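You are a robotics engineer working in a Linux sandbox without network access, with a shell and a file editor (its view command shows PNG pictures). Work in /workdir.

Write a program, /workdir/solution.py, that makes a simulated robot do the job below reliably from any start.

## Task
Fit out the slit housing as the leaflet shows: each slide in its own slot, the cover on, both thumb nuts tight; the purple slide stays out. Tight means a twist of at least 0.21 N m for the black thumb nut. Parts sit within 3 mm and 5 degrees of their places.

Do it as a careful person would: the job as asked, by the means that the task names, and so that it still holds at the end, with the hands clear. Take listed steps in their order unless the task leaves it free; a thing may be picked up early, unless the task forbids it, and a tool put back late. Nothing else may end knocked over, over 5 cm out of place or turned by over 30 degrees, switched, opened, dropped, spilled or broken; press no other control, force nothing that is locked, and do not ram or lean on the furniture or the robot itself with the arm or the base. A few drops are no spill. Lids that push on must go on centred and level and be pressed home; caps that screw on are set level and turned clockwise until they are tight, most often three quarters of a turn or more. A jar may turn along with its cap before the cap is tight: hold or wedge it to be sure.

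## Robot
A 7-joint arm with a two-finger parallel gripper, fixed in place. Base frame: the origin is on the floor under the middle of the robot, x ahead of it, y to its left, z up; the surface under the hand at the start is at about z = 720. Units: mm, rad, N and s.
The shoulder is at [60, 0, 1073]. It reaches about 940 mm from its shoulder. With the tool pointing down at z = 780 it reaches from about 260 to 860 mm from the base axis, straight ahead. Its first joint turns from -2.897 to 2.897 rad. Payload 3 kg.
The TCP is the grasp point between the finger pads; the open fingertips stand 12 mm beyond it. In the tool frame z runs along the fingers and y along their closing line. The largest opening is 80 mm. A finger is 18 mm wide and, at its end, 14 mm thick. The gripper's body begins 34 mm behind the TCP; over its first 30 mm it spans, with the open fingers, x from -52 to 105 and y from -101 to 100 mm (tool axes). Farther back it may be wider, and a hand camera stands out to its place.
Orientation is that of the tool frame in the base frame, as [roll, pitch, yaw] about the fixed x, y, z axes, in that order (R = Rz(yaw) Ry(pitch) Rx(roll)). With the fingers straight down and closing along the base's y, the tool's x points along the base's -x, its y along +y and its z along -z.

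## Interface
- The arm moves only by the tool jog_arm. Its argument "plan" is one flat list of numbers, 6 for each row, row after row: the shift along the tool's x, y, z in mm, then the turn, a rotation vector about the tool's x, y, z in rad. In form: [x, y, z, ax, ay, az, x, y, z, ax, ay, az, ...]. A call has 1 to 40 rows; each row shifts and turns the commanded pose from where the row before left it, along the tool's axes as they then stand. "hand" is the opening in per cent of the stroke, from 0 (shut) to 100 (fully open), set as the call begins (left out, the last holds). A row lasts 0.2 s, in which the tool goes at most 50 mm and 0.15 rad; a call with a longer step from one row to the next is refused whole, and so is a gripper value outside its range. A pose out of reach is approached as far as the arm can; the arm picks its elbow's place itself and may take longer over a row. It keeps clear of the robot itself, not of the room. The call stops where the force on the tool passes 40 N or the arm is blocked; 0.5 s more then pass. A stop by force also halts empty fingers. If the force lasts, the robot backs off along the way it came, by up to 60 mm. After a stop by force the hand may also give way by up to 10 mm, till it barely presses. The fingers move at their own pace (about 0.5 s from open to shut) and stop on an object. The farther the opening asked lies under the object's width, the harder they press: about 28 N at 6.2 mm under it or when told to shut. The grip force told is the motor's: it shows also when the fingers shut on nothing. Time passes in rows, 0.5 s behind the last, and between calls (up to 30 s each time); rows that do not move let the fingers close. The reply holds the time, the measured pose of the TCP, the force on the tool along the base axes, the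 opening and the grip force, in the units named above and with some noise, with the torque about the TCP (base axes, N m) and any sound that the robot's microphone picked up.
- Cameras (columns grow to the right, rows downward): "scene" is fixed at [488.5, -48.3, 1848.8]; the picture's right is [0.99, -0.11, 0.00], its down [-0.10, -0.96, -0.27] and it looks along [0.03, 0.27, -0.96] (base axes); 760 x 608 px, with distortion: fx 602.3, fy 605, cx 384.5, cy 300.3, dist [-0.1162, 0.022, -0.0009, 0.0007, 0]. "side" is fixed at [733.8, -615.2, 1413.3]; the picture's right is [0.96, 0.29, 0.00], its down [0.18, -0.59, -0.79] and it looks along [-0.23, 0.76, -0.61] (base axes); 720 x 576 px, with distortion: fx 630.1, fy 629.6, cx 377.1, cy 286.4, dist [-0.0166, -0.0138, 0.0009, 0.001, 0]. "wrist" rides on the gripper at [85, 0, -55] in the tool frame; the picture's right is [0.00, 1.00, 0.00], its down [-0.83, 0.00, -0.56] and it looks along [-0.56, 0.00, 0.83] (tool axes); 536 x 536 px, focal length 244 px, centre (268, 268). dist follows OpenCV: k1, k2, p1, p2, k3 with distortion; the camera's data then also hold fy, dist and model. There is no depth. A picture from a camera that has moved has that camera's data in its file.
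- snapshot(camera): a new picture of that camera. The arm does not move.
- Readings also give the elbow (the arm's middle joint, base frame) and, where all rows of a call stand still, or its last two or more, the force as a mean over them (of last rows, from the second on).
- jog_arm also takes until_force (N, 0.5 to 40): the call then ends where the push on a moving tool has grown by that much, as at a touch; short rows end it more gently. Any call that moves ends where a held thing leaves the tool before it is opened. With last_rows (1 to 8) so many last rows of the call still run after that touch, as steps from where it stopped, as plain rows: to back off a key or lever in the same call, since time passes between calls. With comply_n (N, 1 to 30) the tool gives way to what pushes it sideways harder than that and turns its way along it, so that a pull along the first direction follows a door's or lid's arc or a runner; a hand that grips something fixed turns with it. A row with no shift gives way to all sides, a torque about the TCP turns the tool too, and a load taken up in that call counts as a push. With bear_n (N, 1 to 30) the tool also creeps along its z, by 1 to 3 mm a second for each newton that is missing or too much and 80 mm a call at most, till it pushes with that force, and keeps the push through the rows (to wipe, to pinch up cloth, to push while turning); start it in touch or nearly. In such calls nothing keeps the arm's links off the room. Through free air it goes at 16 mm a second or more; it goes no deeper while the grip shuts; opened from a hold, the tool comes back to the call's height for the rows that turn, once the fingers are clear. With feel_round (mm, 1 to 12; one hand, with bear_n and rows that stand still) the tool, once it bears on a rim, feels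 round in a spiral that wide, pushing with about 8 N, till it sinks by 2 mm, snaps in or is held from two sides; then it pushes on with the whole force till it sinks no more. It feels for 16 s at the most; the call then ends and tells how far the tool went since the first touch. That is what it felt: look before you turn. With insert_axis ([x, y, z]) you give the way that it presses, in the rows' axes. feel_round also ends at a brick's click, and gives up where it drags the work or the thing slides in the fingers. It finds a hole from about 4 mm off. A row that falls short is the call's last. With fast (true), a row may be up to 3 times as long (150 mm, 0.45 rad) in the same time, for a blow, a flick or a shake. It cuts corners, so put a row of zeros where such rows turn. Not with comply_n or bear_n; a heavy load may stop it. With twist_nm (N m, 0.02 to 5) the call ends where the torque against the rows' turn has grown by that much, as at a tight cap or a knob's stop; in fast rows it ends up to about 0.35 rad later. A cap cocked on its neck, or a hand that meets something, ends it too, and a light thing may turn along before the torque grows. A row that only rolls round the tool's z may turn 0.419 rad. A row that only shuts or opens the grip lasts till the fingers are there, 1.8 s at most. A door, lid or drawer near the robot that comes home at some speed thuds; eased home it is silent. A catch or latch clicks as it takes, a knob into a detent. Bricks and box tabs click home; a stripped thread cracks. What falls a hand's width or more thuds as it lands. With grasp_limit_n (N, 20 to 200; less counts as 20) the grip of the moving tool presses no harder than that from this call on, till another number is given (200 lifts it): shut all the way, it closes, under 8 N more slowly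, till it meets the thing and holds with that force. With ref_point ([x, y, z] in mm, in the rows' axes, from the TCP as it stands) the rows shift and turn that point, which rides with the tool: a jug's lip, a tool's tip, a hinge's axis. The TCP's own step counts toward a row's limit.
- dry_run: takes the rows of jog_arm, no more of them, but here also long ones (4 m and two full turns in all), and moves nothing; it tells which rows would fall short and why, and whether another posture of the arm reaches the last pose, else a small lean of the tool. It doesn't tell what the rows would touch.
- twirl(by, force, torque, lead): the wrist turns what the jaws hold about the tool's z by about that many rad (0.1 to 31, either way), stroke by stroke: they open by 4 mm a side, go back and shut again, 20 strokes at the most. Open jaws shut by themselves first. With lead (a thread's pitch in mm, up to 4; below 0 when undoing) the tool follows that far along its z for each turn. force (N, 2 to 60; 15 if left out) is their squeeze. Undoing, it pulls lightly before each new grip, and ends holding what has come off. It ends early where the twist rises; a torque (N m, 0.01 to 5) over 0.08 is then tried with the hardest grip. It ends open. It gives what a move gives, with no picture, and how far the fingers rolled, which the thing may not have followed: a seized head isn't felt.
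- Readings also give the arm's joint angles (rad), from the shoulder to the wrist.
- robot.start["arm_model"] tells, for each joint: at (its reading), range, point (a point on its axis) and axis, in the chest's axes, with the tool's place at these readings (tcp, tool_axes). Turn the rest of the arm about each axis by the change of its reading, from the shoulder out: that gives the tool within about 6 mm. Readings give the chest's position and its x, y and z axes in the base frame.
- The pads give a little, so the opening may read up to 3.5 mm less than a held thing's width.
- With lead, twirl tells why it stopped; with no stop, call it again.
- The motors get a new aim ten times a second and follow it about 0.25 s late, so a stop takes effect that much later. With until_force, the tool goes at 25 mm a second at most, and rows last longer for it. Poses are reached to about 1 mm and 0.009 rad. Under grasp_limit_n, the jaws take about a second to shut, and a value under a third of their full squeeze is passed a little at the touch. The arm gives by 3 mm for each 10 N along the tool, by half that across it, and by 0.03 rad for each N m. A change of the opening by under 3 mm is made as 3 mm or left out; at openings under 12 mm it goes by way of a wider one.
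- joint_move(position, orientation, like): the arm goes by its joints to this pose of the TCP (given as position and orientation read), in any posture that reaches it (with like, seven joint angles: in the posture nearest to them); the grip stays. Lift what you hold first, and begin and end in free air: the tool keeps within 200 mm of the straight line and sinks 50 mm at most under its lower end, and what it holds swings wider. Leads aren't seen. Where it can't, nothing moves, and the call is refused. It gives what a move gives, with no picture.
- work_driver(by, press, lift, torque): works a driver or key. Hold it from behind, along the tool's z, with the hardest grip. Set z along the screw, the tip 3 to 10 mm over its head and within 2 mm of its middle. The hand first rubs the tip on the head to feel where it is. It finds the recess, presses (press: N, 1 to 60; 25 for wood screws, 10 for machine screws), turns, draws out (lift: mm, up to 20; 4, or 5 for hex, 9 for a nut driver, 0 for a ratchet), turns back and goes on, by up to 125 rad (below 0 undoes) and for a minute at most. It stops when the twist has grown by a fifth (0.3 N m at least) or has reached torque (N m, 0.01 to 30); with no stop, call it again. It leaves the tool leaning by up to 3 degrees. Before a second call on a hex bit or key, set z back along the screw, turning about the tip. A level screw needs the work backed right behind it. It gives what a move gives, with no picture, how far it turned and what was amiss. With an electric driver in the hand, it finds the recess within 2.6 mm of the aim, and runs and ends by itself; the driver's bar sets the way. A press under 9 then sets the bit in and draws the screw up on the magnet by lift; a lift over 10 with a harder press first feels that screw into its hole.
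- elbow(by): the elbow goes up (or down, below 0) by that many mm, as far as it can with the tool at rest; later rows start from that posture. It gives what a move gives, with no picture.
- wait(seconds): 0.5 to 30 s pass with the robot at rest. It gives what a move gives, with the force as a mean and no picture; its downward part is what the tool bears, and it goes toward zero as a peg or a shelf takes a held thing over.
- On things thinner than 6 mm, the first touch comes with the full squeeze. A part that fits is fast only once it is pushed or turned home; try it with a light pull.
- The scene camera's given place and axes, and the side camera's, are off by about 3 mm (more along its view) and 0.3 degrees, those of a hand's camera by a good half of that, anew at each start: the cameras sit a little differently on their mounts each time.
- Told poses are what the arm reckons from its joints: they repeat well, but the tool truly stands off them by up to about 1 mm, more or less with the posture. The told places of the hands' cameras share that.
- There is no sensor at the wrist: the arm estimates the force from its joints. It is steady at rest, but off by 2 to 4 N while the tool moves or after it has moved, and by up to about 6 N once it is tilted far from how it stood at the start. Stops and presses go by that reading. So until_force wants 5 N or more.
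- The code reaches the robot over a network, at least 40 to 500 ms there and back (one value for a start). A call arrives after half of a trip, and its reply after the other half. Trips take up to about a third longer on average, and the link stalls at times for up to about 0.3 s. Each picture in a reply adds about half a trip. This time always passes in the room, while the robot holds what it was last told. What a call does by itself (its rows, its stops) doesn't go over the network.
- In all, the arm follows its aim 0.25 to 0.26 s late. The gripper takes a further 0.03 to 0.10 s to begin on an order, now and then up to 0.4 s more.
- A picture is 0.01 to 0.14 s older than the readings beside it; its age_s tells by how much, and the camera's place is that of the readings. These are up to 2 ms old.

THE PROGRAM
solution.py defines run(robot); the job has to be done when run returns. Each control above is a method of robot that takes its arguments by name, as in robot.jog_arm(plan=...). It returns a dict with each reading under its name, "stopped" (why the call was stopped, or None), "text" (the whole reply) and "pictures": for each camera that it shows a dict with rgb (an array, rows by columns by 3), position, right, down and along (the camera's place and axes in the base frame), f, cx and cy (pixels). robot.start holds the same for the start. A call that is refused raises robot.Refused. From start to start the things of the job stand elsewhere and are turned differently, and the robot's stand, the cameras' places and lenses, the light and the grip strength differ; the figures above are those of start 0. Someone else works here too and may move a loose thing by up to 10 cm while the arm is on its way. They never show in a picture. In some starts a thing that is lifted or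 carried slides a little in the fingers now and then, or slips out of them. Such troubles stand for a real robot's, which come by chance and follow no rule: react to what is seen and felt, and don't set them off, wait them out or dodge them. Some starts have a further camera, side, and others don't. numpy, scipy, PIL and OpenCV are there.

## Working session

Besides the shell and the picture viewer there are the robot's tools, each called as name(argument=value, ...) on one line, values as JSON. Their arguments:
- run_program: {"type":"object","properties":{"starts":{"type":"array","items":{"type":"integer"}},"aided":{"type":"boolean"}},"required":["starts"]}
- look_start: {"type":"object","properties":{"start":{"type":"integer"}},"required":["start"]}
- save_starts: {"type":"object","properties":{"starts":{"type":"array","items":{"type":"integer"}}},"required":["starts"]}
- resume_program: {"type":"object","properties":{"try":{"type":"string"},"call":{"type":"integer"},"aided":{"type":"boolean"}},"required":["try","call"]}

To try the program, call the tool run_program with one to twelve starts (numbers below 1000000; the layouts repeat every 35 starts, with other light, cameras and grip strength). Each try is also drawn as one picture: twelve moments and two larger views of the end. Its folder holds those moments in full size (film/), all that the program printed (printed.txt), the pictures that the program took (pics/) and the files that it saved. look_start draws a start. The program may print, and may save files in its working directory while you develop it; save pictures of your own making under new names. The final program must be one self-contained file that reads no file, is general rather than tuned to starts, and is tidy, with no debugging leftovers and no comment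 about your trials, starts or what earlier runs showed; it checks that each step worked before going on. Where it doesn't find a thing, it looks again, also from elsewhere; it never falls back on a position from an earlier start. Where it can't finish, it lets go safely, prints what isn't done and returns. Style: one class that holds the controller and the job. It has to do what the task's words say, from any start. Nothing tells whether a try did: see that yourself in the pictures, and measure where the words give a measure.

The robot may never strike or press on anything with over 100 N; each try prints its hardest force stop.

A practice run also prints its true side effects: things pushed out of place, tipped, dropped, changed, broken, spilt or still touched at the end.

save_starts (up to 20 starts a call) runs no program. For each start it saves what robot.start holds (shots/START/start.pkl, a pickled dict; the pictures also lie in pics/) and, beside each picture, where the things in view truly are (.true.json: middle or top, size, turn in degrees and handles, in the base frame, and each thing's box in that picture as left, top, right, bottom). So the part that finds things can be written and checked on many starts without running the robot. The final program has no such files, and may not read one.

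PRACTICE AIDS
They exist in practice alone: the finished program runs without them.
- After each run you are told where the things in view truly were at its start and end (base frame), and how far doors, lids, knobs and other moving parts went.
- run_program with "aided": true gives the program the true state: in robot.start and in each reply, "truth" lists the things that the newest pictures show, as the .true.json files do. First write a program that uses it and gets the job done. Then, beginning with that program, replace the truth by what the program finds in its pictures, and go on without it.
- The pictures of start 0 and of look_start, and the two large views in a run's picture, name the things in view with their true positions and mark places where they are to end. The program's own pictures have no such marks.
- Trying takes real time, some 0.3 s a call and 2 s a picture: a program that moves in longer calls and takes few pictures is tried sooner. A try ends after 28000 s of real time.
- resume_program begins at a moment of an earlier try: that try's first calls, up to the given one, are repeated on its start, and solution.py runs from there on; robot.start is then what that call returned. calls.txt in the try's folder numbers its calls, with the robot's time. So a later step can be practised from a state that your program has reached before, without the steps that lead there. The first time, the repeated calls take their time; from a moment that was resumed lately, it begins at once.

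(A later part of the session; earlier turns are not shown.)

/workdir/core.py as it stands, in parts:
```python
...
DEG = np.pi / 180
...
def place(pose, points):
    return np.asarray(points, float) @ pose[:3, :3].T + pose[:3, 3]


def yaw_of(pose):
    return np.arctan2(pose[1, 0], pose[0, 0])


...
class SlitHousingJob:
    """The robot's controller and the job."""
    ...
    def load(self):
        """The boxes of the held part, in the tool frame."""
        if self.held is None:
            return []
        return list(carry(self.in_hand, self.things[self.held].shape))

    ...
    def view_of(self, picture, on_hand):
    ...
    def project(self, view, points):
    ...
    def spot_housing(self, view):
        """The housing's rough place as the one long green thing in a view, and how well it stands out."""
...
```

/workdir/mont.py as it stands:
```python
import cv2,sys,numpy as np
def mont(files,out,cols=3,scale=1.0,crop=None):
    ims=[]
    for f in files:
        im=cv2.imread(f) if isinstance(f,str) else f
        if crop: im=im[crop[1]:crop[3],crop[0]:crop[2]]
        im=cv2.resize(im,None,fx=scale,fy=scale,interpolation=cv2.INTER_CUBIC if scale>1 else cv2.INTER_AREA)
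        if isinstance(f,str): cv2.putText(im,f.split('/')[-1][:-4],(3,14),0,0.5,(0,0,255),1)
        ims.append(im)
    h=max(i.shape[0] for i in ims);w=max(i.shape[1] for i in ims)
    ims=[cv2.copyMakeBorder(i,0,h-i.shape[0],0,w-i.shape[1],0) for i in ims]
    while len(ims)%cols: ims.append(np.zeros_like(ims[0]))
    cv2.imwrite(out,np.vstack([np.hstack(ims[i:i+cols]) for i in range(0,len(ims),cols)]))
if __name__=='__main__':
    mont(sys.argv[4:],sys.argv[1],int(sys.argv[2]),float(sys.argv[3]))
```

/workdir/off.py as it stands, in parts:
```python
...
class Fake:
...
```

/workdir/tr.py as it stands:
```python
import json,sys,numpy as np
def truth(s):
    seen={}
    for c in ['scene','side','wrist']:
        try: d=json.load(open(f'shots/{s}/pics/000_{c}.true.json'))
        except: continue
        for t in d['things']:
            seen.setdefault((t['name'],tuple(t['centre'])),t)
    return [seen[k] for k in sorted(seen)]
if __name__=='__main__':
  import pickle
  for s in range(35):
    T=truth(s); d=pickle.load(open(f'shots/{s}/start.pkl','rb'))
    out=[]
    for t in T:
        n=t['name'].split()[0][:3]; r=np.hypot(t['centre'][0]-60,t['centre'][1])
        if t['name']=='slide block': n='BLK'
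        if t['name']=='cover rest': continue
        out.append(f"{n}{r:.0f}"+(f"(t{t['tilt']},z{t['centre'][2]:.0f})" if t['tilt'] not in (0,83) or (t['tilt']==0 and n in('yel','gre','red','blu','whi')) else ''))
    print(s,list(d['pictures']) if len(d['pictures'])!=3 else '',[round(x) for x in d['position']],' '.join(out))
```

run_program(starts=[105,106,107,108,109,110,111,112,113,114,115,116])

```text
start 105: the program ran to its end; ended at 1289 s after 631 calls; force stops 0; side effects: none; picture: runs/067_start105/film.png
truly, at the start (base frame, mm): yellow attenuator slide middle [285.0, 546.0, 725.0], turned 3.0 degrees; green nickel filter slide middle [340.0, 248.0, 728.0], turned 48.0 degrees; red divergence slit slide middle [404.0, 175.0, 725.0], turned -108.0 degrees; blue beam mask slide middle [307.0, 277.0, 725.0], turned -100.0 degrees; white scatter slit slide middle [464.0, 559.0, 725.0], turned -84.0 degrees; brass foil cassette middle [412.0, 402.0, 749.0], turned -86.0 degrees; brass foil cassette middle [475.0, 462.0, 749.0], turned -25.0 degrees; slotted cover middle [831.0, 4.0, 737.0], turned 19.0 degrees; black thumb nut middle [597.0, 17.0, 733.0], turned 156.0 degrees; black thumb nut middle [465.0, 119.0, 733.0], turned 67.0 degrees; purple pinhole slide middle [286.0, 414.0, 759.0], turned -45.0 degrees; slide block middle [297.0, 403.0, 736.0], turned -45.0 degrees; leaflet middle [671.0, 303.0, 853.0], turned -45.0 degrees
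truly, at the end (base frame, mm): yellow attenuator slide middle [479.0, 222.0, 766.0], turned -45.0 degrees; green nickel filter slide middle [495.0, 204.0, 766.0], turned -45.0 degrees; red divergence slit slide middle [513.0, 187.0, 766.0], turned 135.0 degrees; blue beam mask slide middle [530.0, 171.0, 766.0], turned 135.0 degrees; white scatter slit slide middle [547.0, 154.0, 766.0], turned 135.0 degrees; brass foil cassette middle [455.0, 245.0, 766.0], turned -45.0 degrees; brass foil cassette middle [570.0, 130.0, 766.0], turned 135.0 degrees; slotted cover middle [513.0, 187.0, 773.0], turned 135.0 degrees; black thumb nut middle [603.0, 97.0, 789.0], turned 145.0 degrees; black thumb nut middle [422.0, 278.0, 789.0], turned 7.0 degrees; leaflet middle [671.0, 303.0, 853.0], turned -45.0 degrees; purple pinhole slide middle [286.0, 414.0, 759.0], turned -45.0 degrees; slide block middle [297.0, 403.0, 736.0], turned -45.0 degrees
The slit housing is fitted out.

start 106: the program ran to its end; ended at 1667 s after 649 calls; force stops 0; side effects: none; picture: runs/067_start106/film.png
truly, at the start (base frame, mm): yellow attenuator slide middle [275.0, 544.0, 725.0], turned -71.0 degrees; green nickel filter slide middle [190.0, 380.0, 725.0], turned 61.0 degrees; red divergence slit slide middle [429.0, 329.0, 757.0], turned -123.0 degrees; blue beam mask slide middle [282.0, 297.0, 725.0], turned 84.0 degrees; white scatter slit slide middle [334.0, 512.0, 725.0], turned -33.0 degrees; brass foil cassette middle [142.0, 628.0, 749.0], turned 143.0 degrees; brass foil cassette middle [398.0, 578.0, 749.0], turned 66.0 degrees; slotted cover middle [737.0, 119.0, 737.0], turned 50.0 degrees; black thumb nut middle [501.0, 283.0, 733.0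], turned -168.0 degrees; black thumb nut middle [764.0, 23.0, 733.0], turned 55.0 degrees; leaflet middle [600.0, 374.0, 853.0], turned -45.0 degrees; purple pinhole slide middle [215.0, 485.0, 759.0], turned -45.0 degrees; slide block middle [226.0, 474.0, 736.0], turned -45.0 degrees
truly, at the end (base frame, mm): yellow attenuator slide middle [408.0, 292.0, 766.0], turned 135.0 degrees; green nickel filter slide middle [425.0, 275.0, 766.0], turned 135.0 degrees; red divergence slit slide middle [442.0, 258.0, 766.0], turned 135.0 degrees; blue beam mask slide middle [459.0, 241.0, 766.0], turned 135.0 degrees; white scatter slit slide middle [476.0, 224.0, 766.0], turned 135.0 degrees; brass foil cassette middle [384.0, 316.0, 766.0], turned 135.0 degrees; brass foil cassette middle [500.0, 201.0, 766.0], turned 135.0 degrees; slotted cover middle [442.0, 259.0, 773.0], turned 135.0 degrees; black thumb nut middle [351.0, 349.0, 789.0], turned -87.0 degrees; black thumb nut middle [532.0, 168.0, 789.0], turned 90.0 degrees; leaflet middle [600.0, 374.0, 853.0], turned -45.0 degrees; purple pinhole slide middle [215.0, 485.0, 759.0], turned -45.0 degrees; slide block middle [226.0, 474.0, 736.0], turned -45.0 degrees; cover rest middle [738.0, 118.0, 727.0], turned -40.0 degrees
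The slit housing is fitted out.

start 107: the program ran to its end; ended at 1342 s after 607 calls; force stops 0; side effects: none; picture: runs/067_start107/film.png
truly, at the start (base frame, mm): yellow attenuator slide middle [333.0, 243.0, 725.0], turned 74.0 degrees; green nickel filter slide middle [327.0, 362.0, 732.0], turned 45.0 degrees; red divergence slit slide middle [79.0, 611.0, 725.0], turned 96.0 degrees; blue beam mask slide middle [373.0, 662.0, 725.0], turned -157.0 degrees; white scatter slit slide middle [426.0, 191.0, 725.0], turned -123.0 degrees; brass foil cassette middle [268.0, 681.0, 749.0], turned 83.0 degrees; brass foil cassette middle [175.0, 505.0, 749.0], turned -125.0 degrees; slotted cover middle [672.0, 125.0, 737.0], turned 51.0 degrees; black thumb nut middle [831.0, 163.0, 733.0], turned -95.0 degrees; black thumb nut middle [502.0, 133.0, 733.0], turned 103.0 degrees; leaflet middle [553.0, 453.0, 853.0], turned -41.0 degrees; purple pinhole slide middle [215.0, 556.0, 759.0], turned -45.0 degrees; slide block middle [226.0, 544.0, 736.0], turned -45.0 degrees; cover rest middle [672.0, 125.0, 727.0], turned -39.0 degrees
truly, at the end (base frame, mm): yellow attenuator slide middle [408.0, 362.0, 766.0], turned -45.0 degrees; green nickel filter slide middle [425.0, 346.0, 766.0], turned 135.0 degrees; red divergence slit slide middle [442.0, 329.0, 766.0], turned 135.0 degrees; blue beam mask slide middle [459.0, 312.0, 766.0], turned 135.0 degrees; white scatter slit slide middle [476.0, 295.0, 766.0], turned 135.0 degrees; brass foil cassette middle [384.0, 386.0, 766.0], turned -45.0 degrees; brass foil cassette middle [499.0, 271.0, 766.0], turned 135.0 degrees; slotted cover middle [441.0, 330.0, 773.0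], turned 135.0 degrees; black thumb nut middle [532.0, 238.0, 789.0], turned 25.0 degrees; black thumb nut middle [351.0, 419.0, 789.0], turned 155.0 degrees; leaflet middle [553.0, 453.0, 853.0], turned -41.0 degrees; purple pinhole slide middle [215.0, 556.0, 759.0], turned -45.0 degrees; slide block middle [226.0, 544.0, 736.0], turned -45.0 degrees; cover rest middle [671.0, 125.0, 727.0], turned -39.0 degrees
The slit housing is fitted out.

start 108: the program ran to its end; ended at 1445 s after 726 calls; force stops 1, the hardest at 40 N; side effects: none; picture: runs/067_start108/film.png
truly, at the start (base frame, mm): yellow attenuator slide middle [352.0, 240.0, 725.0], turned 140.0 degrees; green nickel filter slide middle [151.0, 388.0, 725.0], turned -61.0 degrees; red divergence slit slide middle [265.0, 584.0, 725.0], turned 27.0 degrees; blue beam mask slide middle [310.0, 303.0, 727.0], turned 45.0 degrees; white scatter slit slide middle [239.0, 320.0, 725.0], turned -90.0 degrees; brass foil cassette middle [38.0, 527.0, 749.0], turned 54.0 degrees; brass foil cassette middle [359.0, 585.0, 749.0], turned -147.0 degrees; slotted cover middle [741.0, 107.0, 737.0], turned 56.0 degrees; black thumb nut middle [447.0, 169.0, 733.0], turned 111.0 degrees; black thumb nut middle [391.0, 194.0, 733.0], turned -48.0 degrees; purple pinhole slide middle [180.0, 520.0, 759.0], turned -45.0 degrees; slide block middle [191.0, 509.0, 736.0], turned -45.0 degrees
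truly, at the end (base frame, mm): yellow attenuator slide middle [373.0, 328.0, 766.0], turned 135.0 degrees; green nickel filter slide middle [390.0, 311.0, 766.0], turned 135.0 degrees; red divergence slit slide middle [407.0, 294.0, 766.0], turned 135.0 degrees; blue beam mask slide middle [424.0, 277.0, 766.0], turned 135.0 degrees; white scatter slit slide middle [441.0, 260.0, 766.0], turned 135.0 degrees; brass foil cassette middle [349.0, 350.0, 766.0], turned -45.0 degrees; brass foil cassette middle [464.0, 236.0, 766.0], turned -45.0 degrees; slotted cover middle [407.0, 294.0, 773.0], turned -45.0 degrees; black thumb nut middle [497.0, 203.0, 789.0], turned -84.0 degrees; black thumb nut middle [316.0, 384.0, 789.0], turned -10.0 degrees; leaflet middle [560.0, 389.0, 853.0], turned -47.0 degrees; purple pinhole slide middle [180.0, 520.0, 759.0], turned -45.0 degrees; slide block middle [191.0, 509.0, 736.0], turned -45.0 degrees
Setback: the red slipped out of the fingers.
Setback: the red slipped out of the fingers.
Setback: the white slipped out of the fingers.
Setback: the hand was caught on its way up.
The slit housing is fitted out.

start 109: the program ran to its end; ended at 777 s after 459 calls; force stops 1, the hardest at 40 N; side effects: none; picture: runs/067_start109/film.png
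truly, at the start (base frame, mm): yellow attenuator slide middle [318.0, 607.0, 728.0], turned -135.0 degrees; green nickel filter slide middle [316.0, 802.0, 725.0], turned -59.0 degrees; red divergence slit slide middle [33.0, 722.0, 725.0], turned 109.0 degrees; blue beam mask slide middle [222.0, 780.0, 725.0], turned 124.0 degrees; white scatter slit slide middle [219.0, 528.0, 728.0], turned 10.0 degrees; brass foil cassette middle [160.0, 566.0, 749.0], turned 173.0 degrees; brass foil cassette middle [274.0, 680.0, 749.0], turned 11.0 degrees; slotted cover middle [682.0, 303.0, 737.0], turned 41.0 degrees; black thumb nut middle [502.0, 423.0, 733.0], turned 57.0 degrees; black thumb nut middle [405.0, 343.0, 733.0], turned 3.0 degrees; cover rest middle [682.0, 303.0, 727.0], turned -49.0 degrees; leaflet middle [529.0, 586.0, 853.0], turned -45.0 degrees
truly, at the end (base frame, mm): yellow attenuator slide middle [337.0, 504.0, 766.0], turned 135.0 degrees; green nickel filter slide middle [258.0, 838.0, 726.0], turned -49.0 degrees; red divergence slit slide middle [33.0, 722.0, 725.0], turned 109.0 degrees; blue beam mask slide middle [205.0, 789.0, 725.0], turned 153.0 degrees; white scatter slit slide middle [219.0, 528.0, 728.0], turned 10.0 degrees; brass foil cassette middle [314.0, 528.0, 766.0], turned -45.0 degrees; brass foil cassette middle [429.0, 413.0, 766.0], turned 135.0 degrees; slotted cover middle [682.0, 303.0, 737.0], turned 41.0 degrees; black thumb nut middle [502.0, 423.0, 733.0], turned 57.0 degrees; black thumb nut middle [405.0, 343.0, 733.0], turned 3.0 degrees; leaflet middle [454.0, 708.0, 853.0], turned -41.0 degrees; purple pinhole slide middle [126.0, 715.0, 759.0], turned -44.0 degrees; slide block middle [138.0, 704.0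, 736.0], turned -44.0 degrees
Setback: a move was stopped: the force on the tool passed its limit at 40 N (the readings are from after the stop); the commanded pose is now the measured one.
Setback: there is no room to take the green.
Setback: there is no room to take the green.
Setback: there is no room to take the green.
Setback: there is no room to take the green.
Setback: there is no room to take the green.
Setback: there is no room to take the green.
Setback: there is no room to take the green.
Setback: there is no room to take the green.
Setback: there is no room to take the green.
Setback: there is no room to take the green.
Setback: there is no room to take the green.
Setback: there is no room to take the green.
Setback: there is no room to take the green.
Setback: there is no room to take the green.
Setback: there is no room to take the green.
Setback: there is no room to take the green.
Not done: green, red, blue, white, cover, first nut, second nut.

start 110: the program ran to its end; ended at 1742 s after 777 calls; force stops 0; side effects: none; picture: runs/067_start110/film.png
truly, at the start (base frame, mm): yellow attenuator slide middle [796.0, 186.0, 725.0], turned 53.0 degrees; green nickel filter slide middle [753.0, 314.0, 725.0], turned -80.0 degrees; red divergence slit slide middle [552.0, 278.0, 725.0], turned -34.0 degrees; blue beam mask slide middle [743.0, 99.0, 725.0], turned 26.0 degrees; white scatter slit slide middle [566.0, 42.0, 725.0], turned -101.0 degrees; brass foil cassette middle [569.0, 331.0, 749.0], turned 9.0 degrees; brass foil cassette middle [890.0, 214.0, 749.0], turned -20.0 degrees; slotted cover middle [721.0, -470.0, 737.0], turned 12.0 degrees; black thumb nut middle [569.0, -180.0, 733.0], turned 29.0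 degrees; black thumb nut middle [543.0, -128.0, 733.0], turned -174.0 degrees; purple pinhole slide middle [645.0, 191.0, 759.0], turned -90.0 degrees; slide block middle [645.0, 175.0, 736.0], turned -90.0 degrees; leaflet middle [795.0, -167.0, 853.0], turned -89.0 degrees
truly, at the end (base frame, mm): yellow attenuator slide middle [645.0, -83.0, 766.0], turned 90.0 degrees; green nickel filter slide middle [645.0, -106.0, 766.0], turned 89.0 degrees; red divergence slit slide middle [645.0, -130.0, 766.0], turned 90.0 degrees; blue beam mask slide middle [646.0, -154.0, 766.0], turned 90.0 degrees; white scatter slit slide middle [644.0, -178.0, 766.0], turned 90.0 degrees; brass foil cassette middle [645.0, -49.0, 766.0], turned -90.0 degrees; brass foil cassette middle [645.0, -211.0, 766.0], turned -90.0 degrees; slotted cover middle [645.0, -130.0, 773.0], turned 90.0 degrees; black thumb nut middle [645.0, -258.0, 789.0], turned 149.0 degrees; black thumb nut middle [645.0, -2.0, 789.0], turned -82.0 degrees; leaflet middle [795.0, -167.0, 853.0], turned -89.0 degrees; purple pinhole slide middle [645.0, 191.0, 759.0], turned -90.0 degrees; slide block middle [645.0, 175.0, 736.0], turned -90.0 degrees; cover rest middle [721.0, -471.0, 727.0], turned -78.0 degrees
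Setback: the second cassette slipped out of the fingers.
Setback: the second cassette slipped out of the fingers.
Setback: the blue slipped out of the fingers.
The slit housing is fitted out.

start 111: the program ran to its end; ended at 1493 s after 624 calls; force stops 0; side effects: none; picture: runs/067_start111/film.png
truly, at the start (base frame, mm): yellow attenuator slide middle [279.0, 446.0, 725.0], turned -111.0 degrees; green nickel filter slide middle [498.0, 571.0, 725.0], turned 156.0 degrees; red divergence slit slide middle [485.0, 413.0, 727.0], turned -45.0 degrees; blue beam mask slide middle [211.0, 515.0, 725.0], turned -37.0 degrees; white scatter slit slide middle [385.0, 322.0, 725.0], turned -108.0 degrees; brass foil cassette middle [331.0, 390.0, 749.0], turned 64.0 degrees; brass foil cassette middle [454.0, 502.0, 749.0], turned -32.0 degrees; slotted cover middle [884.0, 116.0, 737.0], turned 44.0 degrees; black thumb nut middle [928.0, -63.0, 733.0], turned -19.0 degrees; black thumb nut middle [529.0, 227.0, 733.0], turned 142.0 degrees; purple pinhole slide middle [356.0, 485.0, 759.0], turned -45.0 degrees; slide block middle [368.0, 474.0, 736.0], turned -45.0 degrees
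truly, at the end (base frame, mm): yellow attenuator slide middle [549.0, 292.0, 766.0], turned 135.0 degrees; green nickel filter slide middle [567.0, 275.0, 766.0], turned 135.0 degrees; red divergence slit slide middle [583.0, 258.0, 766.0], turned 135.0 degrees; blue beam mask slide middle [601.0, 241.0, 766.0], turned 135.0 degrees; white scatter slit slide middle [618.0, 224.0, 766.0], turned 135.0 degrees; brass foil cassette middle [526.0, 315.0, 766.0], turned -45.0 degrees; brass foil cassette middle [641.0, 200.0, 766.0], turned 135.0 degrees; slotted cover middle [585.0, 258.0, 773.0], turned 135.0 degrees; black thumb nut middle [674.0, 168.0, 789.0], turned 120.0 degrees; black thumb nut middle [493.0, 349.0, 789.0], turned -38.0 degrees; leaflet middle [742.0, 374.0, 853.0], turned -45.0 degrees; purple pinhole slide middle [356.0, 485.0, 759.0], turned -45.0 degrees; slide block middle [368.0, 474.0, 736.0], turned -45.0 degrees; cover rest middle [885.0, 115.0, 727.0], turned -46.0 degrees
Setback: the red slipped out of the fingers.
The slit housing is fitted out.

start 112: the program ran to its end; ended at 1116 s after 557 calls; force stops 0; side effects: none; picture: runs/067_start112/film.png
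truly, at the start (base frame, mm): yellow attenuator slide middle [312.0, 413.0, 725.0], turned -70.0 degrees; green nickel filter slide middle [256.0, 656.0, 725.0], turned 4.0 degrees; red divergence slit slide middle [457.0, 617.0, 725.0], turned 143.0 degrees; blue beam mask slide middle [442.0, 497.0, 749.0], turned 54.0 degrees; white scatter slit slide middle [171.0, 547.0, 725.0], turned -131.0 degrees; brass foil cassette middle [250.0, 476.0, 749.0], turned 124.0 degrees; brass foil cassette middle [407.0, 334.0, 749.0], turned -112.0 degrees; slotted cover middle [861.0, 107.0, 737.0], turned 29.0 degrees; black thumb nut middle [499.0, 245.0, 733.0], turned 84.0 degrees; black thumb nut middle [587.0, 167.0, 733.0], turned 82.0 degrees; leaflet middle [705.0, 381.0, 853.0], turned -50.0 degrees; purple pinhole slide middle [339.0, 526.0, 759.0], turned -36.0 degrees; slide block middle [352.0, 516.0, 736.0], turned -36.0 degrees
truly, at the end (base frame, mm): yellow attenuator slide middle [514.0, 327.0, 766.0], turned 135.0 degrees; green nickel filter slide middle [531.0, 310.0, 766.0], turned -45.0 degrees; red divergence slit slide middle [548.0, 293.0, 766.0], turned 135.0 degrees; blue beam mask slide middle [565.0, 277.0, 766.0], turned -45.0 degrees; white scatter slit slide middle [582.0, 259.0, 766.0], turned 135.0 degrees; brass foil cassette middle [490.0, 351.0, 766.0], turned 135.0 degrees; brass foil cassette middle [605.0, 235.0, 766.0], turned -45.0 degrees; slotted cover middle [548.0, 292.0, 773.0], turned 135.0 degrees; black thumb nut middle [457.0, 384.0, 789.0], turned 86.0 degrees; black thumb nut middle [639.0, 203.0, 789.0], turned 18.0 degrees; leaflet middle [705.0, 381.0, 853.0], turned -50.0 degrees; purple pinhole slide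 middle [338.0, 526.0, 759.0], turned -36.0 degrees; slide block middle [351.0, 516.0, 736.0], turned -36.0 degrees
The slit housing is fitted out.

start 113: the program ran to its end; ended at 1448 s after 684 calls; force stops 0; side effects: none; picture: runs/067_start113/film.png
truly, at the start (base frame, mm): yellow attenuator slide middle [182.0, 533.0, 728.0], turned 94.0 degrees; green nickel filter slide middle [193.0, 475.0, 725.0], turned 5.0 degrees; red divergence slit slide middle [308.0, 663.0, 729.0], turned -143.0 degrees; blue beam mask slide middle [-37.0, 776.0, 725.0], turned 43.0 degrees; white scatter slit slide middle [293.0, 534.0, 727.0], turned 90.0 degrees; brass foil cassette middle [-71.0, 692.0, 749.0], turned -160.0 degrees; brass foil cassette middle [16.0, 692.0, 749.0], turned -93.0 degrees; slotted cover middle [594.0, 644.0, 737.0], turned 104.0 degrees; black thumb nut middle [406.0, 517.0, 733.0], turned -62.0 degrees; black thumb nut middle [439.0, 629.0, 733.0], turned -160.0 degrees; purple pinhole slide middle [-91.0, 595.0, 759.0], turned 0.0 degrees; slide block middle [-75.0, 595.0, 736.0], turned 0.0 degrees
truly, at the end (base frame, mm): yellow attenuator slide middle [182.0, 594.0, 766.0], turned 180.0 degrees; green nickel filter slide middle [206.0, 595.0, 766.0], turned 180.0 degrees; red divergence slit slide middle [230.0, 595.0, 766.0], turned 180.0 degrees; blue beam mask slide middle [254.0, 595.0, 766.0], turned 180.0 degrees; white scatter slit slide middle [278.0, 596.0, 766.0], turned 180.0 degrees; brass foil cassette middle [149.0, 596.0, 766.0], turned -180.0 degrees; brass foil cassette middle [311.0, 595.0, 766.0], turned 0.0 degrees; slotted cover middle [230.0, 595.0, 773.0], turned -180.0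 degrees; black thumb nut middle [102.0, 595.0, 789.0], turned 112.0 degrees; black thumb nut middle [358.0, 595.0, 789.0], turned 61.0 degrees; leaflet middle [257.0, 803.0, 853.0], turned 2.0 degrees; purple pinhole slide middle [-91.0, 595.0, 759.0], turned 0.0 degrees; slide block middle [-75.0, 595.0, 736.0], turned 0.0 degrees
The slit housing is fitted out.

start 114: the program ran to its end; ended at 1221 s after 561 calls; force stops 0; side effects: none; picture: runs/067_start114/film.png
truly, at the start (base frame, mm): yellow attenuator slide middle [384.0, 132.0, 725.0], turned -173.0 degrees; green nickel filter slide middle [359.0, 244.0, 728.0], turned 45.0 degrees; red divergence slit slide middle [69.0, 515.0, 725.0], turned 118.0 degrees; blue beam mask slide middle [253.0, 340.0, 725.0], turned 144.0 degrees; white scatter slit slide middle [402.0, 575.0, 725.0], turned 66.0 degrees; brass foil cassette middle [152.0, 621.0, 749.0], turned -11.0 degrees; brass foil cassette middle [306.0, 506.0, 749.0], turned -60.0 degrees; slotted cover middle [695.0, 58.0, 737.0], turned 54.0 degrees; black thumb nut middle [774.0, -41.0, 733.0], turned -23.0 degrees; black thumb nut middle [558.0, 57.0, 733.0], turned 93.0 degrees; cover rest middle [695.0, 58.0, 727.0], turned -36.0 degrees
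truly, at the end (base frame, mm): yellow attenuator slide middle [408.0, 292.0, 766.0], turned 135.0 degrees; green nickel filter slide middle [425.0, 275.0, 766.0], turned 135.0 degrees; red divergence slit slide middle [442.0, 258.0, 766.0], turned 135.0 degrees; blue beam mask slide middle [458.0, 241.0, 766.0], turned 135.0 degrees; white scatter slit slide middle [476.0, 224.0, 766.0], turned 135.0 degrees; brass foil cassette middle [385.0, 315.0, 766.0], turned -45.0 degrees; brass foil cassette middle [499.0, 201.0, 766.0], turned -45.0 degrees; slotted cover middle [441.0, 259.0, 773.0], turned 135.0 degrees; black thumb nut middle [532.0, 168.0, 789.0], turned 142.0 degrees; black thumb nut middle [351.0, 349.0, 789.0], turned 144.0 degrees; leaflet middle [600.0, 374.0, 853.0], turned -45.0 degrees; purple pinhole slide middle [215.0, 485.0, 759.0], turned -45.0 degrees; slide block middle [226.0, 474.0, 736.0], turned -45.0 degrees; cover rest middle [694.0, 59.0, 727.0], turned -36.0 degrees
The slit housing is fitted out.

start 115: the program ran to its end; ended at 1608 s after 739 calls; force stops 0; side effects: none; picture: runs/067_start115/film.png
truly, at the start (base frame, mm): yellow attenuator slide middle [337.0, 669.0, 725.0], turned -59.0 degrees; green nickel filter slide middle [538.0, 624.0, 725.0], turned 2.0 degrees; red divergence slit slide middle [402.0, 586.0, 725.0], turned -139.0 degrees; blue beam mask slide middle [240.0, 637.0, 725.0], turned -88.0 degrees; white scatter slit slide middle [449.0, 453.0, 728.0], turned -16.0 degrees; brass foil cassette middle [188.0, 546.0, 749.0], turned 48.0 degrees; brass foil cassette middle [307.0, 383.0, 749.0], turned -7.0 degrees; slotted cover middle [846.0, 51.0, 737.0],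 turned 31.0 degrees; black thumb nut middle [410.0, 318.0, 733.0], turned -148.0 degrees; black thumb nut middle [469.0, 285.0, 733.0], turned -67.0 degrees; purple pinhole slide middle [321.0, 520.0, 759.0], turned -45.0 degrees; slide block middle [332.0, 509.0, 736.0], turned -45.0 degrees
truly, at the end (base frame, mm): yellow attenuator slide middle [515.0, 328.0, 766.0], turned 135.0 degrees; green nickel filter slide middle [531.0, 311.0, 766.0], turned 135.0 degrees; red divergence slit slide middle [549.0, 294.0, 766.0], turned 135.0 degrees; blue beam mask slide middle [565.0, 276.0, 766.0], turned 135.0 degrees; white scatter slit slide middle [582.0, 259.0, 766.0], turned 135.0 degrees; brass foil cassette middle [491.0, 351.0, 766.0], turned -45.0 degrees; brass foil cassette middle [606.0, 236.0, 766.0], turned -45.0 degrees; slotted cover middle [549.0, 293.0, 773.0], turned 135.0 degrees; black thumb nut middle [457.0, 384.0, 789.0], turned -38.0 degrees; black thumb nut middle [639.0, 203.0, 789.0], turned 61.0 degrees; leaflet middle [706.0, 409.0, 853.0], turned -45.0 degrees; purple pinhole slide middle [321.0, 520.0, 759.0], turned -45.0 degrees; slide block middle [332.0, 509.0, 736.0], turned -45.0 degrees
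Setback: the green is not where it was.
Setback: the green slipped out of the fingers.
Setback: the green slipped out of the fingers.
Setback: the green slipped out of the fingers.
The slit housing is fitted out.

start 116: the program ran to its end; ended at 1548 s after 667 calls; force stops 0; side effects: none; picture: runs/067_start116/film.png
truly, at the start (base frame, mm): yellow attenuator slide middle [7.0, 466.0, 725.0], turned 167.0 degrees; green nickel filter slide middle [253.0, 606.0, 728.0], turned -88.0 degrees; red divergence slit slide middle [392.0, 606.0, 727.0], turned -90.0 degrees; blue beam mask slide middle [239.0, 453.0, 725.0], turned 165.0 degrees; white scatter slit slide middle [372.0, 473.0, 725.0], turned 174.0 degrees; brass foil cassette middle [129.0, 737.0, 749.0], turned 6.0 degrees; brass foil cassette middle [136.0, 454.0, 749.0], turned -137.0 degrees; slotted cover middle [713.0, 564.0, 737.0], turned 98.0 degrees; black thumb nut middle [490.0, 485.0, 733.0], turned 70.0 degrees; black thumb nut middle [609.0, 490.0, 733.0], turned 12.0 degrees; purple pinhole slide middle [59.0, 545.0, 759.0], turned 0.0 degrees; slide block middle [75.0, 545.0, 736.0], turned 0.0 degrees; leaflet middle [410.0, 739.0, 853.0], turned 0.0 degrees
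truly, at the end (base frame, mm): yellow attenuator slide middle [332.0, 545.0, 766.0], turned 0.0 degrees; green nickel filter slide middle [356.0, 545.0, 766.0], turned 0.0 degrees; red divergence slit slide middle [380.0, 545.0, 766.0], turned 180.0 degrees; blue beam mask slide middle [405.0, 545.0, 766.0], turned 180.0 degrees; white scatter slit slide middle [428.0, 544.0, 766.0], turned 180.0 degrees; brass foil cassette middle [299.0, 545.0, 766.0], turned -180.0 degrees; brass foil cassette middle [461.0, 545.0, 766.0], turned 180.0 degrees; slotted cover middle [379.0, 545.0, 773.0], turned -180.0 degrees; black thumb nut middle [252.0, 545.0, 789.0], turned 68.0 degrees; black thumb nut middle [508.0, 545.0, 789.0], turned 180.0 degrees; leaflet middle [410.0, 739.0, 853.0], turned 0.0 degrees; purple pinhole slide middle [59.0, 545.0, 759.0], turned 0.0 degrees; slide block middle [75.0, 545.0, 736.0], turned 0.0 degrees; cover rest middle [713.0, 564.0, 727.0], turned 8.0 degrees
Setback: the first cassette slipped out of the fingers.
The slit housing is fitted out.
```

```bash
cd /workdir; grep -n -i "limit" runs/067_start109/calls.txt runs/067_start108/calls.txt | cut -c1-300; head -3 runs/067_start109/calls.txt | cut -c1-300; ls runs/067_start109 runs/067_start109/film; ls runs/067_start109/pics | grep png | tr '\n' ' '
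```

```text
1 0.1 s snapshot
2 3.7 s joint_move
3 5.2 s joint_move
runs/067_start109:
calls.txt
film
film.png
pics
printed.txt
solution.py

runs/067_start109/film:
00_0s.png
01_17s.png
02_47s.png
03_94s.png
04_120s.png
05_152s.png
06_217s.png
07_275s.png
08_382s.png
09_483s.png
10_695s.png
11_777s.png
000_scene.png 000_side.png 000_wrist.png 001_scene.png 006_wrist.png 009_wrist.png 013_wrist.png 016_wrist.png 024_wrist.png 027_wrist.png 029_scene.png 036_wrist.png 040_wrist.png 043_wrist.png 046_wrist.png 050_wrist.png 056_wrist.png 059_wrist.png 063_wrist.png 066_wrist.png 070_wrist.png 080_wrist.png 093_wrist.png 102_wrist.png 110_wrist.png 116_wrist.png 120_wrist.png 124_wrist.png 132_wrist.png 138_wrist.png 146_wrist.png 153_wrist.png 157_wrist.png 161_wrist.png 171_wrist.png 181_wrist.png 190_wrist.png 200_wrist.png 208_wrist.png 215_wrist.png 222_wrist.png 225_wrist.png 230_wrist.png 234_wrist.png 237_wrist.png 244_wrist.png 248_wrist.png 251_wrist.png 255_wrist.png 258_wrist.png 261_wrist.png 264_wrist.png 267_wrist.png 272_wrist.png 276_wrist.png 279_wrist.png 282_wrist.png 285_wrist.png 290_wrist.png 293_wrist.png 300_wrist.png 304_wrist.png 307_wrist.png 311_wrist.png 314_wrist.png 317_wrist.png 320_wrist.png 323_wrist.png 328_wrist.png 331_wrist.png 334_wrist.png 338_wrist.png 341_wrist.png 345_wrist.png 348_wrist.png 355_wrist.png 359_wrist.png 362_wrist.png 366_wrist.png 369_wrist.png 372_wrist.png 375_wrist.png 378_wrist.png 383_wrist.png 386_wrist.png 389_wrist.png 392_wrist.png 396_wrist.png 400_wrist.png 403_wrist.png 409_wrist.png 413_wrist.png 417_wrist.png 420_wrist.png 423_wrist.png 426_wrist.png 429_wrist.png 432_wrist.png 437_wrist.png 440_wrist.png 444_wrist.png 447_wrist.png 450_wrist.png 454_wrist.png 457_wrist.png 464_wrist.png 468_wrist.png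 471_wrist.png 475_wrist.png 478_wrist.png 481_wrist.png 484_wrist.png 487_wrist.png 492_wrist.png 495_wrist.png 498_wrist.png 501_wrist.png 505_wrist.png 
```

View /workdir/runs/067_start109/film.png

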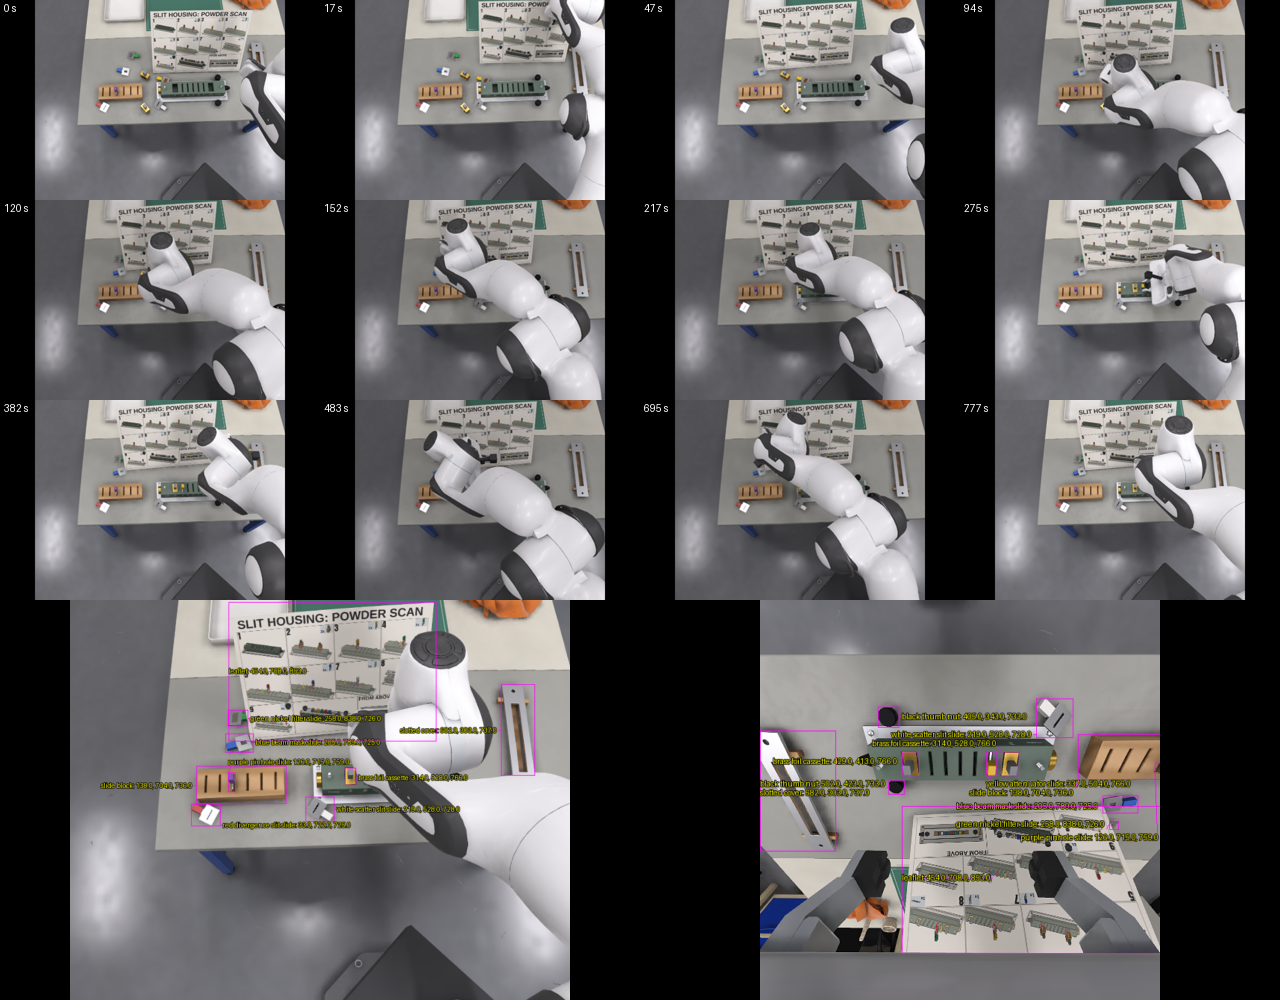

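```bash
cd /workdir && sed -n 1,40p runs/067_start109/calls.txt | tr '\n' ';'; python3 -c "
import json,glob,numpy as np
for f in sorted(glob.glob('runs/067_start109/pics/0[0-7]*wrist.json')):
    d=json.load(open(f)); print(f[-14:],d['position'],np.round(d['right'],2))
"; cat off.py; python3 -c "
import cv2,numpy as np
d='runs/067_start109/pics/'
a=[cv2.imread(d+n) for n in ('001_scene.png','029_scene.png')]
cv2.imwrite('v/a.png',np.hstack(a))"
```

```text
1 0.1 s snapshot;2 3.7 s joint_move;3 5.2 s joint_move;4 6.9 s joint_move;5 7.0 s snapshot;6 8.2 s joint_move;7 9.2 s joint_move;8 9.3 s snapshot;9 10.6 s joint_move;10 11.6 s joint_move;11 11.7 s snapshot;12 12.9 s joint_move;13 13.8 s joint_move;14 13.8 s snapshot;15 15.6 s joint_move;16 17.0 s joint_move;17 19.2 s joint_move;18 20.7 s joint_move;19 22.2 s joint_move;20 22.2 s snapshot;21 23.4 s joint_move;22 24.2 s joint_move;23 24.3 s snapshot;24 25.7 s joint_move;25 25.8 s snapshot;26 28.7 s joint_move;27 30.2 s joint_move;28 31.6 s joint_move;29 33.3 s joint_move;30 34.8 s joint_move;31 34.8 s snapshot;32 35.9 s joint_move;33 36.8 s joint_move;34 36.9 s snapshot;35 37.9 s joint_move;36 38.9 s joint_move;37 38.9 s snapshot;38 40.0 s joint_move;39 40.9 s joint_move;40 41.0 s snapshot;000_wrist.json [333.8, 245.8, 1074.6] [0. 1. 0.]
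006_wrist.json [379.2, 757.7, 1011.7] [0.72 0.69 0.01]
009_wrist.json [481.8, 707.9, 1021.7] [0.72 0.7  0.01]
013_wrist.json [540.2, 612.2, 1010.6] [0.72 0.7  0.01]
016_wrist.json [618.4, 530.8, 1010.6] [0.72 0.7  0.  ]
024_wrist.json [757.9, 395.1, 1022.9] [-0.72 -0.69 -0.01]
027_wrist.json [680.8, 468.9, 1022.8] [-0.72 -0.69 -0.01]
036_wrist.json [149.7, 719.4, 989.3] [0.69 0.72 0.  ]
040_wrist.json [113.2, 680.0, 1009.9] [0.7  0.72 0.  ]
043_wrist.json [250.1, 618.1, 1019.8] [0.69 0.72 0.  ]
046_wrist.json [336.3, 506.3, 1010.0] [0.69 0.72 0.  ]
050_wrist.json [444.3, 402.4, 1010.2] [0.69 0.72 0.  ]
056_wrist.json [609.0, 244.3, 1020.3] [-0.69 -0.72 -0.  ]
059_wrist.json [509.3, 340.8, 1019.7] [-0.7  -0.72 -0.  ]
063_wrist.json [408.4, 439.4, 1010.2] [-0.7  -0.72  0.01]
066_wrist.json [300.7, 543.4, 1009.5] [-0.69 -0.72 -0.  ]
070_wrist.json [341.6, 396.9, 892.9] [-0.74  0.67  0.  ]
import pickle,glob,json,numpy as np,cv2,importlib
from core import *
from mont import mont
from tr import truth
np.set_printoptions(precision=2,suppress=True,linewidth=170)
class Fake:
    def __init__(s,n): s.start=pickle.load(open(f'shots/{n}/start.pkl','rb'))
def job(run):
    n=int(run.split('start')[1]); d=pickle.load(open(f'runs/{run}/log.pkl','rb'))
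    j=SlitHousingJob(Fake(n%35)); j.bench=d['H']; V=[]
    for e in d['log']:
        j.pose=e['pose']; j.width=e['width']; v=j.view_of(e['pic'],True); v.tag=e['tag']; V.append(v)
    return j,V,truth(n%35)
def tpose(t):
    R=turn(t['yaw']*DEG*Z)@turn(t['tilt']*DEG*Y); return shift(*t['centre'])@R@shift(0,0,-t['size'][2]/2)
def overlay(j,v,items,centre=None,r=40,k=6,screens=None):
    if centre is None: x0=y0=0; im=v.image
    else:
        u=j.project(v,np.array([centre]))[0]; x0,y0=int(u[0])-r,int(u[1])-r
        im=cv2.copyMakeBorder(v.image,600,600,600,600,0)[y0+600:y0+600+2*r,x0+600:x0+600+2*r]
    im=cv2.resize(np.clip(im,0,255).astype(np.uint8)[...,::-1],None,fx=k,fy=k,interpolation=cv2.INTER_CUBIC)
    for kind,pose in items:
        if not len(MODELS[kind].edges): continue
        e=j.seen_edges(v,kind,pose,np.zeros((0,4,4)))
        for u in j.project(v,place(pose,e[:,0])): cv2.circle(im,(int((u[0]-x0+.5)*k),int((u[1]-y0+.5)*k)),1 if k>2 else 0,(255,0,255),-1)
    return im
def relog(run):
    n=int(run.split('start')[1]); d=pickle.load(open(f'runs/{run}/log.pkl','rb'))
    j=SlitHousingJob(Fake(n%35)); j.bench=d['H']; V=[]
    for e in d['log']:
        j.pose=e['pose']; j.width=e['width']; j.mount=e['mount']; v=j.view_of(e['pic'],True); v.tag=e['tag']; v.truth=e['truth']; V.append(v)
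    return j,V
def ortho(j,v,F,xr,yr,res,grid=5,gain=1):
    xs=np.arange(xr[0],xr[1],res); ys=np.arange(yr[1],yr[0],-res)
    P=place(F,np.stack([*np.meshgrid(xs,ys),np.zeros((len(ys),len(xs)))],-1))
    im=np.clip(j.sample(v.image,j.project(v,P))*gain,0,255).astype(np.uint8)[...,::-1].copy()
    if grid:
        for x in np.arange(np.ceil(xr[0]/grid)*grid,xr[1],grid):
            u=int(round((x-xr[0])/res)); im[::6,min(u,im.shape[1]-1)]=(0,255,255); cv2.putText(im,'%g'%x,(u,10),0,.35,(0,255,255))
        for y in np.arange(np.ceil(yr[0]/grid)*grid,yr[1],grid):
            u=int(round((yr[1]-y)/res)); im[min(u,im.shape[0]-1),::6]=(0,255,255); cv2.putText(im,'%g'%y,(0,u),0,.35,(0,255,255))
    return im
def known(r):
    run=sorted(glob.glob(f'runs/009_start{r}')+glob.glob(f'runs/01[5-6]_start{r}'))[-1][5:]
    j,V,T=job(run); j.things,j.bench,j.mount=pickle.load(open(f'v/things{r}.pkl','rb'))
    for v in V: j.balance(v)
    return j,V,T
def loadall(f):
    out=[]; f=open(f,'rb')
    while True:
        try: out.append(pickle.load(f))
        except EOFError: return out
def rundir(r):
    return sorted(glob.glob(f'runs/{r}' if '_' in str(r) else f'runs/*_start{r}'))[-1]
def picture(d,k):
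    f=sorted(glob.glob(d+'/pics/*_wrist.png'),key=lambda f:int(f.split('/')[-1].split('_')[0]))[1:][k]; p=json.load(open(f[:-3]+'json')); p['rgb']=cv2.imread(f)[...,::-1].copy(); return p
def restore(r,call=None,marks=False,views=0):
    """job in the state of the last snapshot (or mark) at or before this call; and that view"""
    d=rundir(r); n=int(d.split('start')[1]); j=SlitHousingJob(Fake(n%35)); S=loadall(d+'/states.pkl')
    def view(k):
        j.__dict__.update(pickle.loads(pickle.dumps(S[k]['state']))); v=j.view_of(picture(d,k),True); v.tag=S[k]['tag']; v.call=S[k]['call']; return v
    V=[view(k) for k in range(len(S)) if 'survey' in S[k]['tag']] if marks else []
    ks=[k for k in range(len(S)) if call is None or S[k]['call']<=call]
    W=[view(k) for k in ks[-max(1,views):]]
    if marks: j.__dict__.update([m for m in loadall(d+'/marks.pkl') if call is None or m['call']<=call][-1]['state'])
    j.views=V
    for v in V: j.balance(v)
    return j,(W if views else W[-1])
def world(n):
    """job whose things stand at the true places of layout n (the housing from the scene picture)"""
    import os
    j=SlitHousingJob(Fake(n)); T=truth(n); f=f'v/bench{n}.pkl'
    if not os.path.exists(f):
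        v=j.view_of(j.robot.start['pictures']['scene'],False); j.bench=j.spot_housing(v)[0]
        H=j.hunt('housing',j.bench@spread(steps(15,3),steps(15,3),yaws=steps(3,1)*DEG),[v],ON_TOP,tries=6)[0]
        b=[t for t in T if t['name']=='slide block']
        if b:
            B=tpose(b[0]); B=B@turn(np.pi*Z*(B[:3,0]@H[:3,0]<0)); H=B@shift((invert(B)@H)[0,3],0,0); H[2,3]=720
        pickle.dump(H,open(f,'wb'))
    j.bench=H=pickle.load(open(f,'rb')); j.put('bench','bench',H); j.put('housing','housing',H)
    j.put('leaflet','leaflet',H@shift(30,97,0)); j.put('block','block',H@shift(-305,0,0))
    for t in T:
        w=t['name'].split(); P=tpose(t)
        if t['name']=='leaflet':
            L=flat(*t['centre'][:2],720,t['yaw']*DEG); j.put('leaflet','leaflet',L@shift(0,-97,0))
        elif t['name']=='slide block': j.put('block','block',P)
        elif t['name']=='slotted cover': j.put('cover','cover',P); j.put('rest','rest',raised(P,-14))
        elif w[-1] in('nut','cassette'): j.put(('second ' if 'first '+w[-1] in j.things else 'first ')+w[-1],w[-1],P)
        elif w[-1]=='slide': j.put(w[0],'slide',P)
    j.places={"first cassette": (POCKETS[0], 0, 16), "second cassette": (POCKETS[1], 0, 16),
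              **{name: (x, 0, 16) for name, x in zip(('yellow','green','red','blue','white'), SLOTS)}, "cover": (0, 0, TOP),
              "first nut": (STUDS[0], 0, TOP + 6), "second nut": (STUDS[1], 0, TOP + 6)}
    j.bare=lambda p:(lambda q:(q[...,0]>-500)&(q[...,0]<540)&(q[...,1]>-135)&(q[...,1]<255))(place(invert(H),p))
    return j
```

View /workdir/v/a.png

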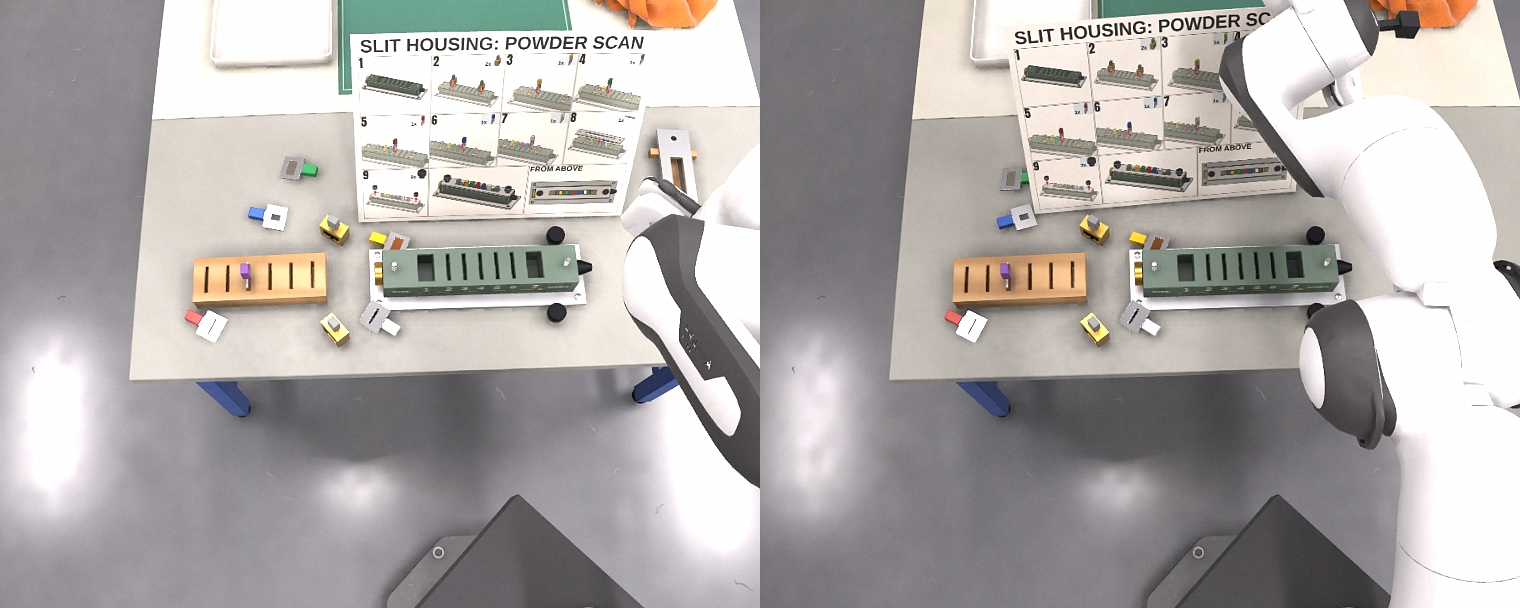

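```bash
cd /workdir && export OMP_NUM_THREADS=1 OPENBLAS_NUM_THREADS=1 && cat > t50.py <<'EOF'
from off import *
import sys
def scene(f):
    p=json.load(open(f[:-3]+'json')); p['rgb']=cv2.imread(f)[...,::-1].copy(); return p
j=SlitHousingJob(Fake(4))
for f in ('001','029','000'):
    v=j.view_of(scene(f'runs/067_start109/pics/{f}_scene.png'),False)
    p,s=j.spot_housing(v); print(f,p[:3,3],yaw_of(p)/DEG,s,j.project(v,place(p,[50*Z])))
EOF
python3 t50.py; ls runs/*/pics/00[01]_scene.png | sed 's/.*start//;s/\/.*//' | sort -un | wc -l; ls shots | wc -l; ls shots | tr '\n' ' '; ls v/bench*.pkl | wc -l
```

```text
001 [728. 757. 720.] -46.00000000000001 0.9226635694503784 [[485.12  16.78]]
029 [365. 466. 720.] -44.00000000000001 0.8142791390419006 [[477.27 270.25]]
000 [728. 757. 720.] -46.00000000000001 0.92289799451828 [[485.12  16.78]]
102
35
0 1 10 11 12 13 14 15 16 17 18 19 2 20 21 22 23 24 25 26 27 28 29 3 30 31 32 33 34 4 5 6 7 8 9 35
```

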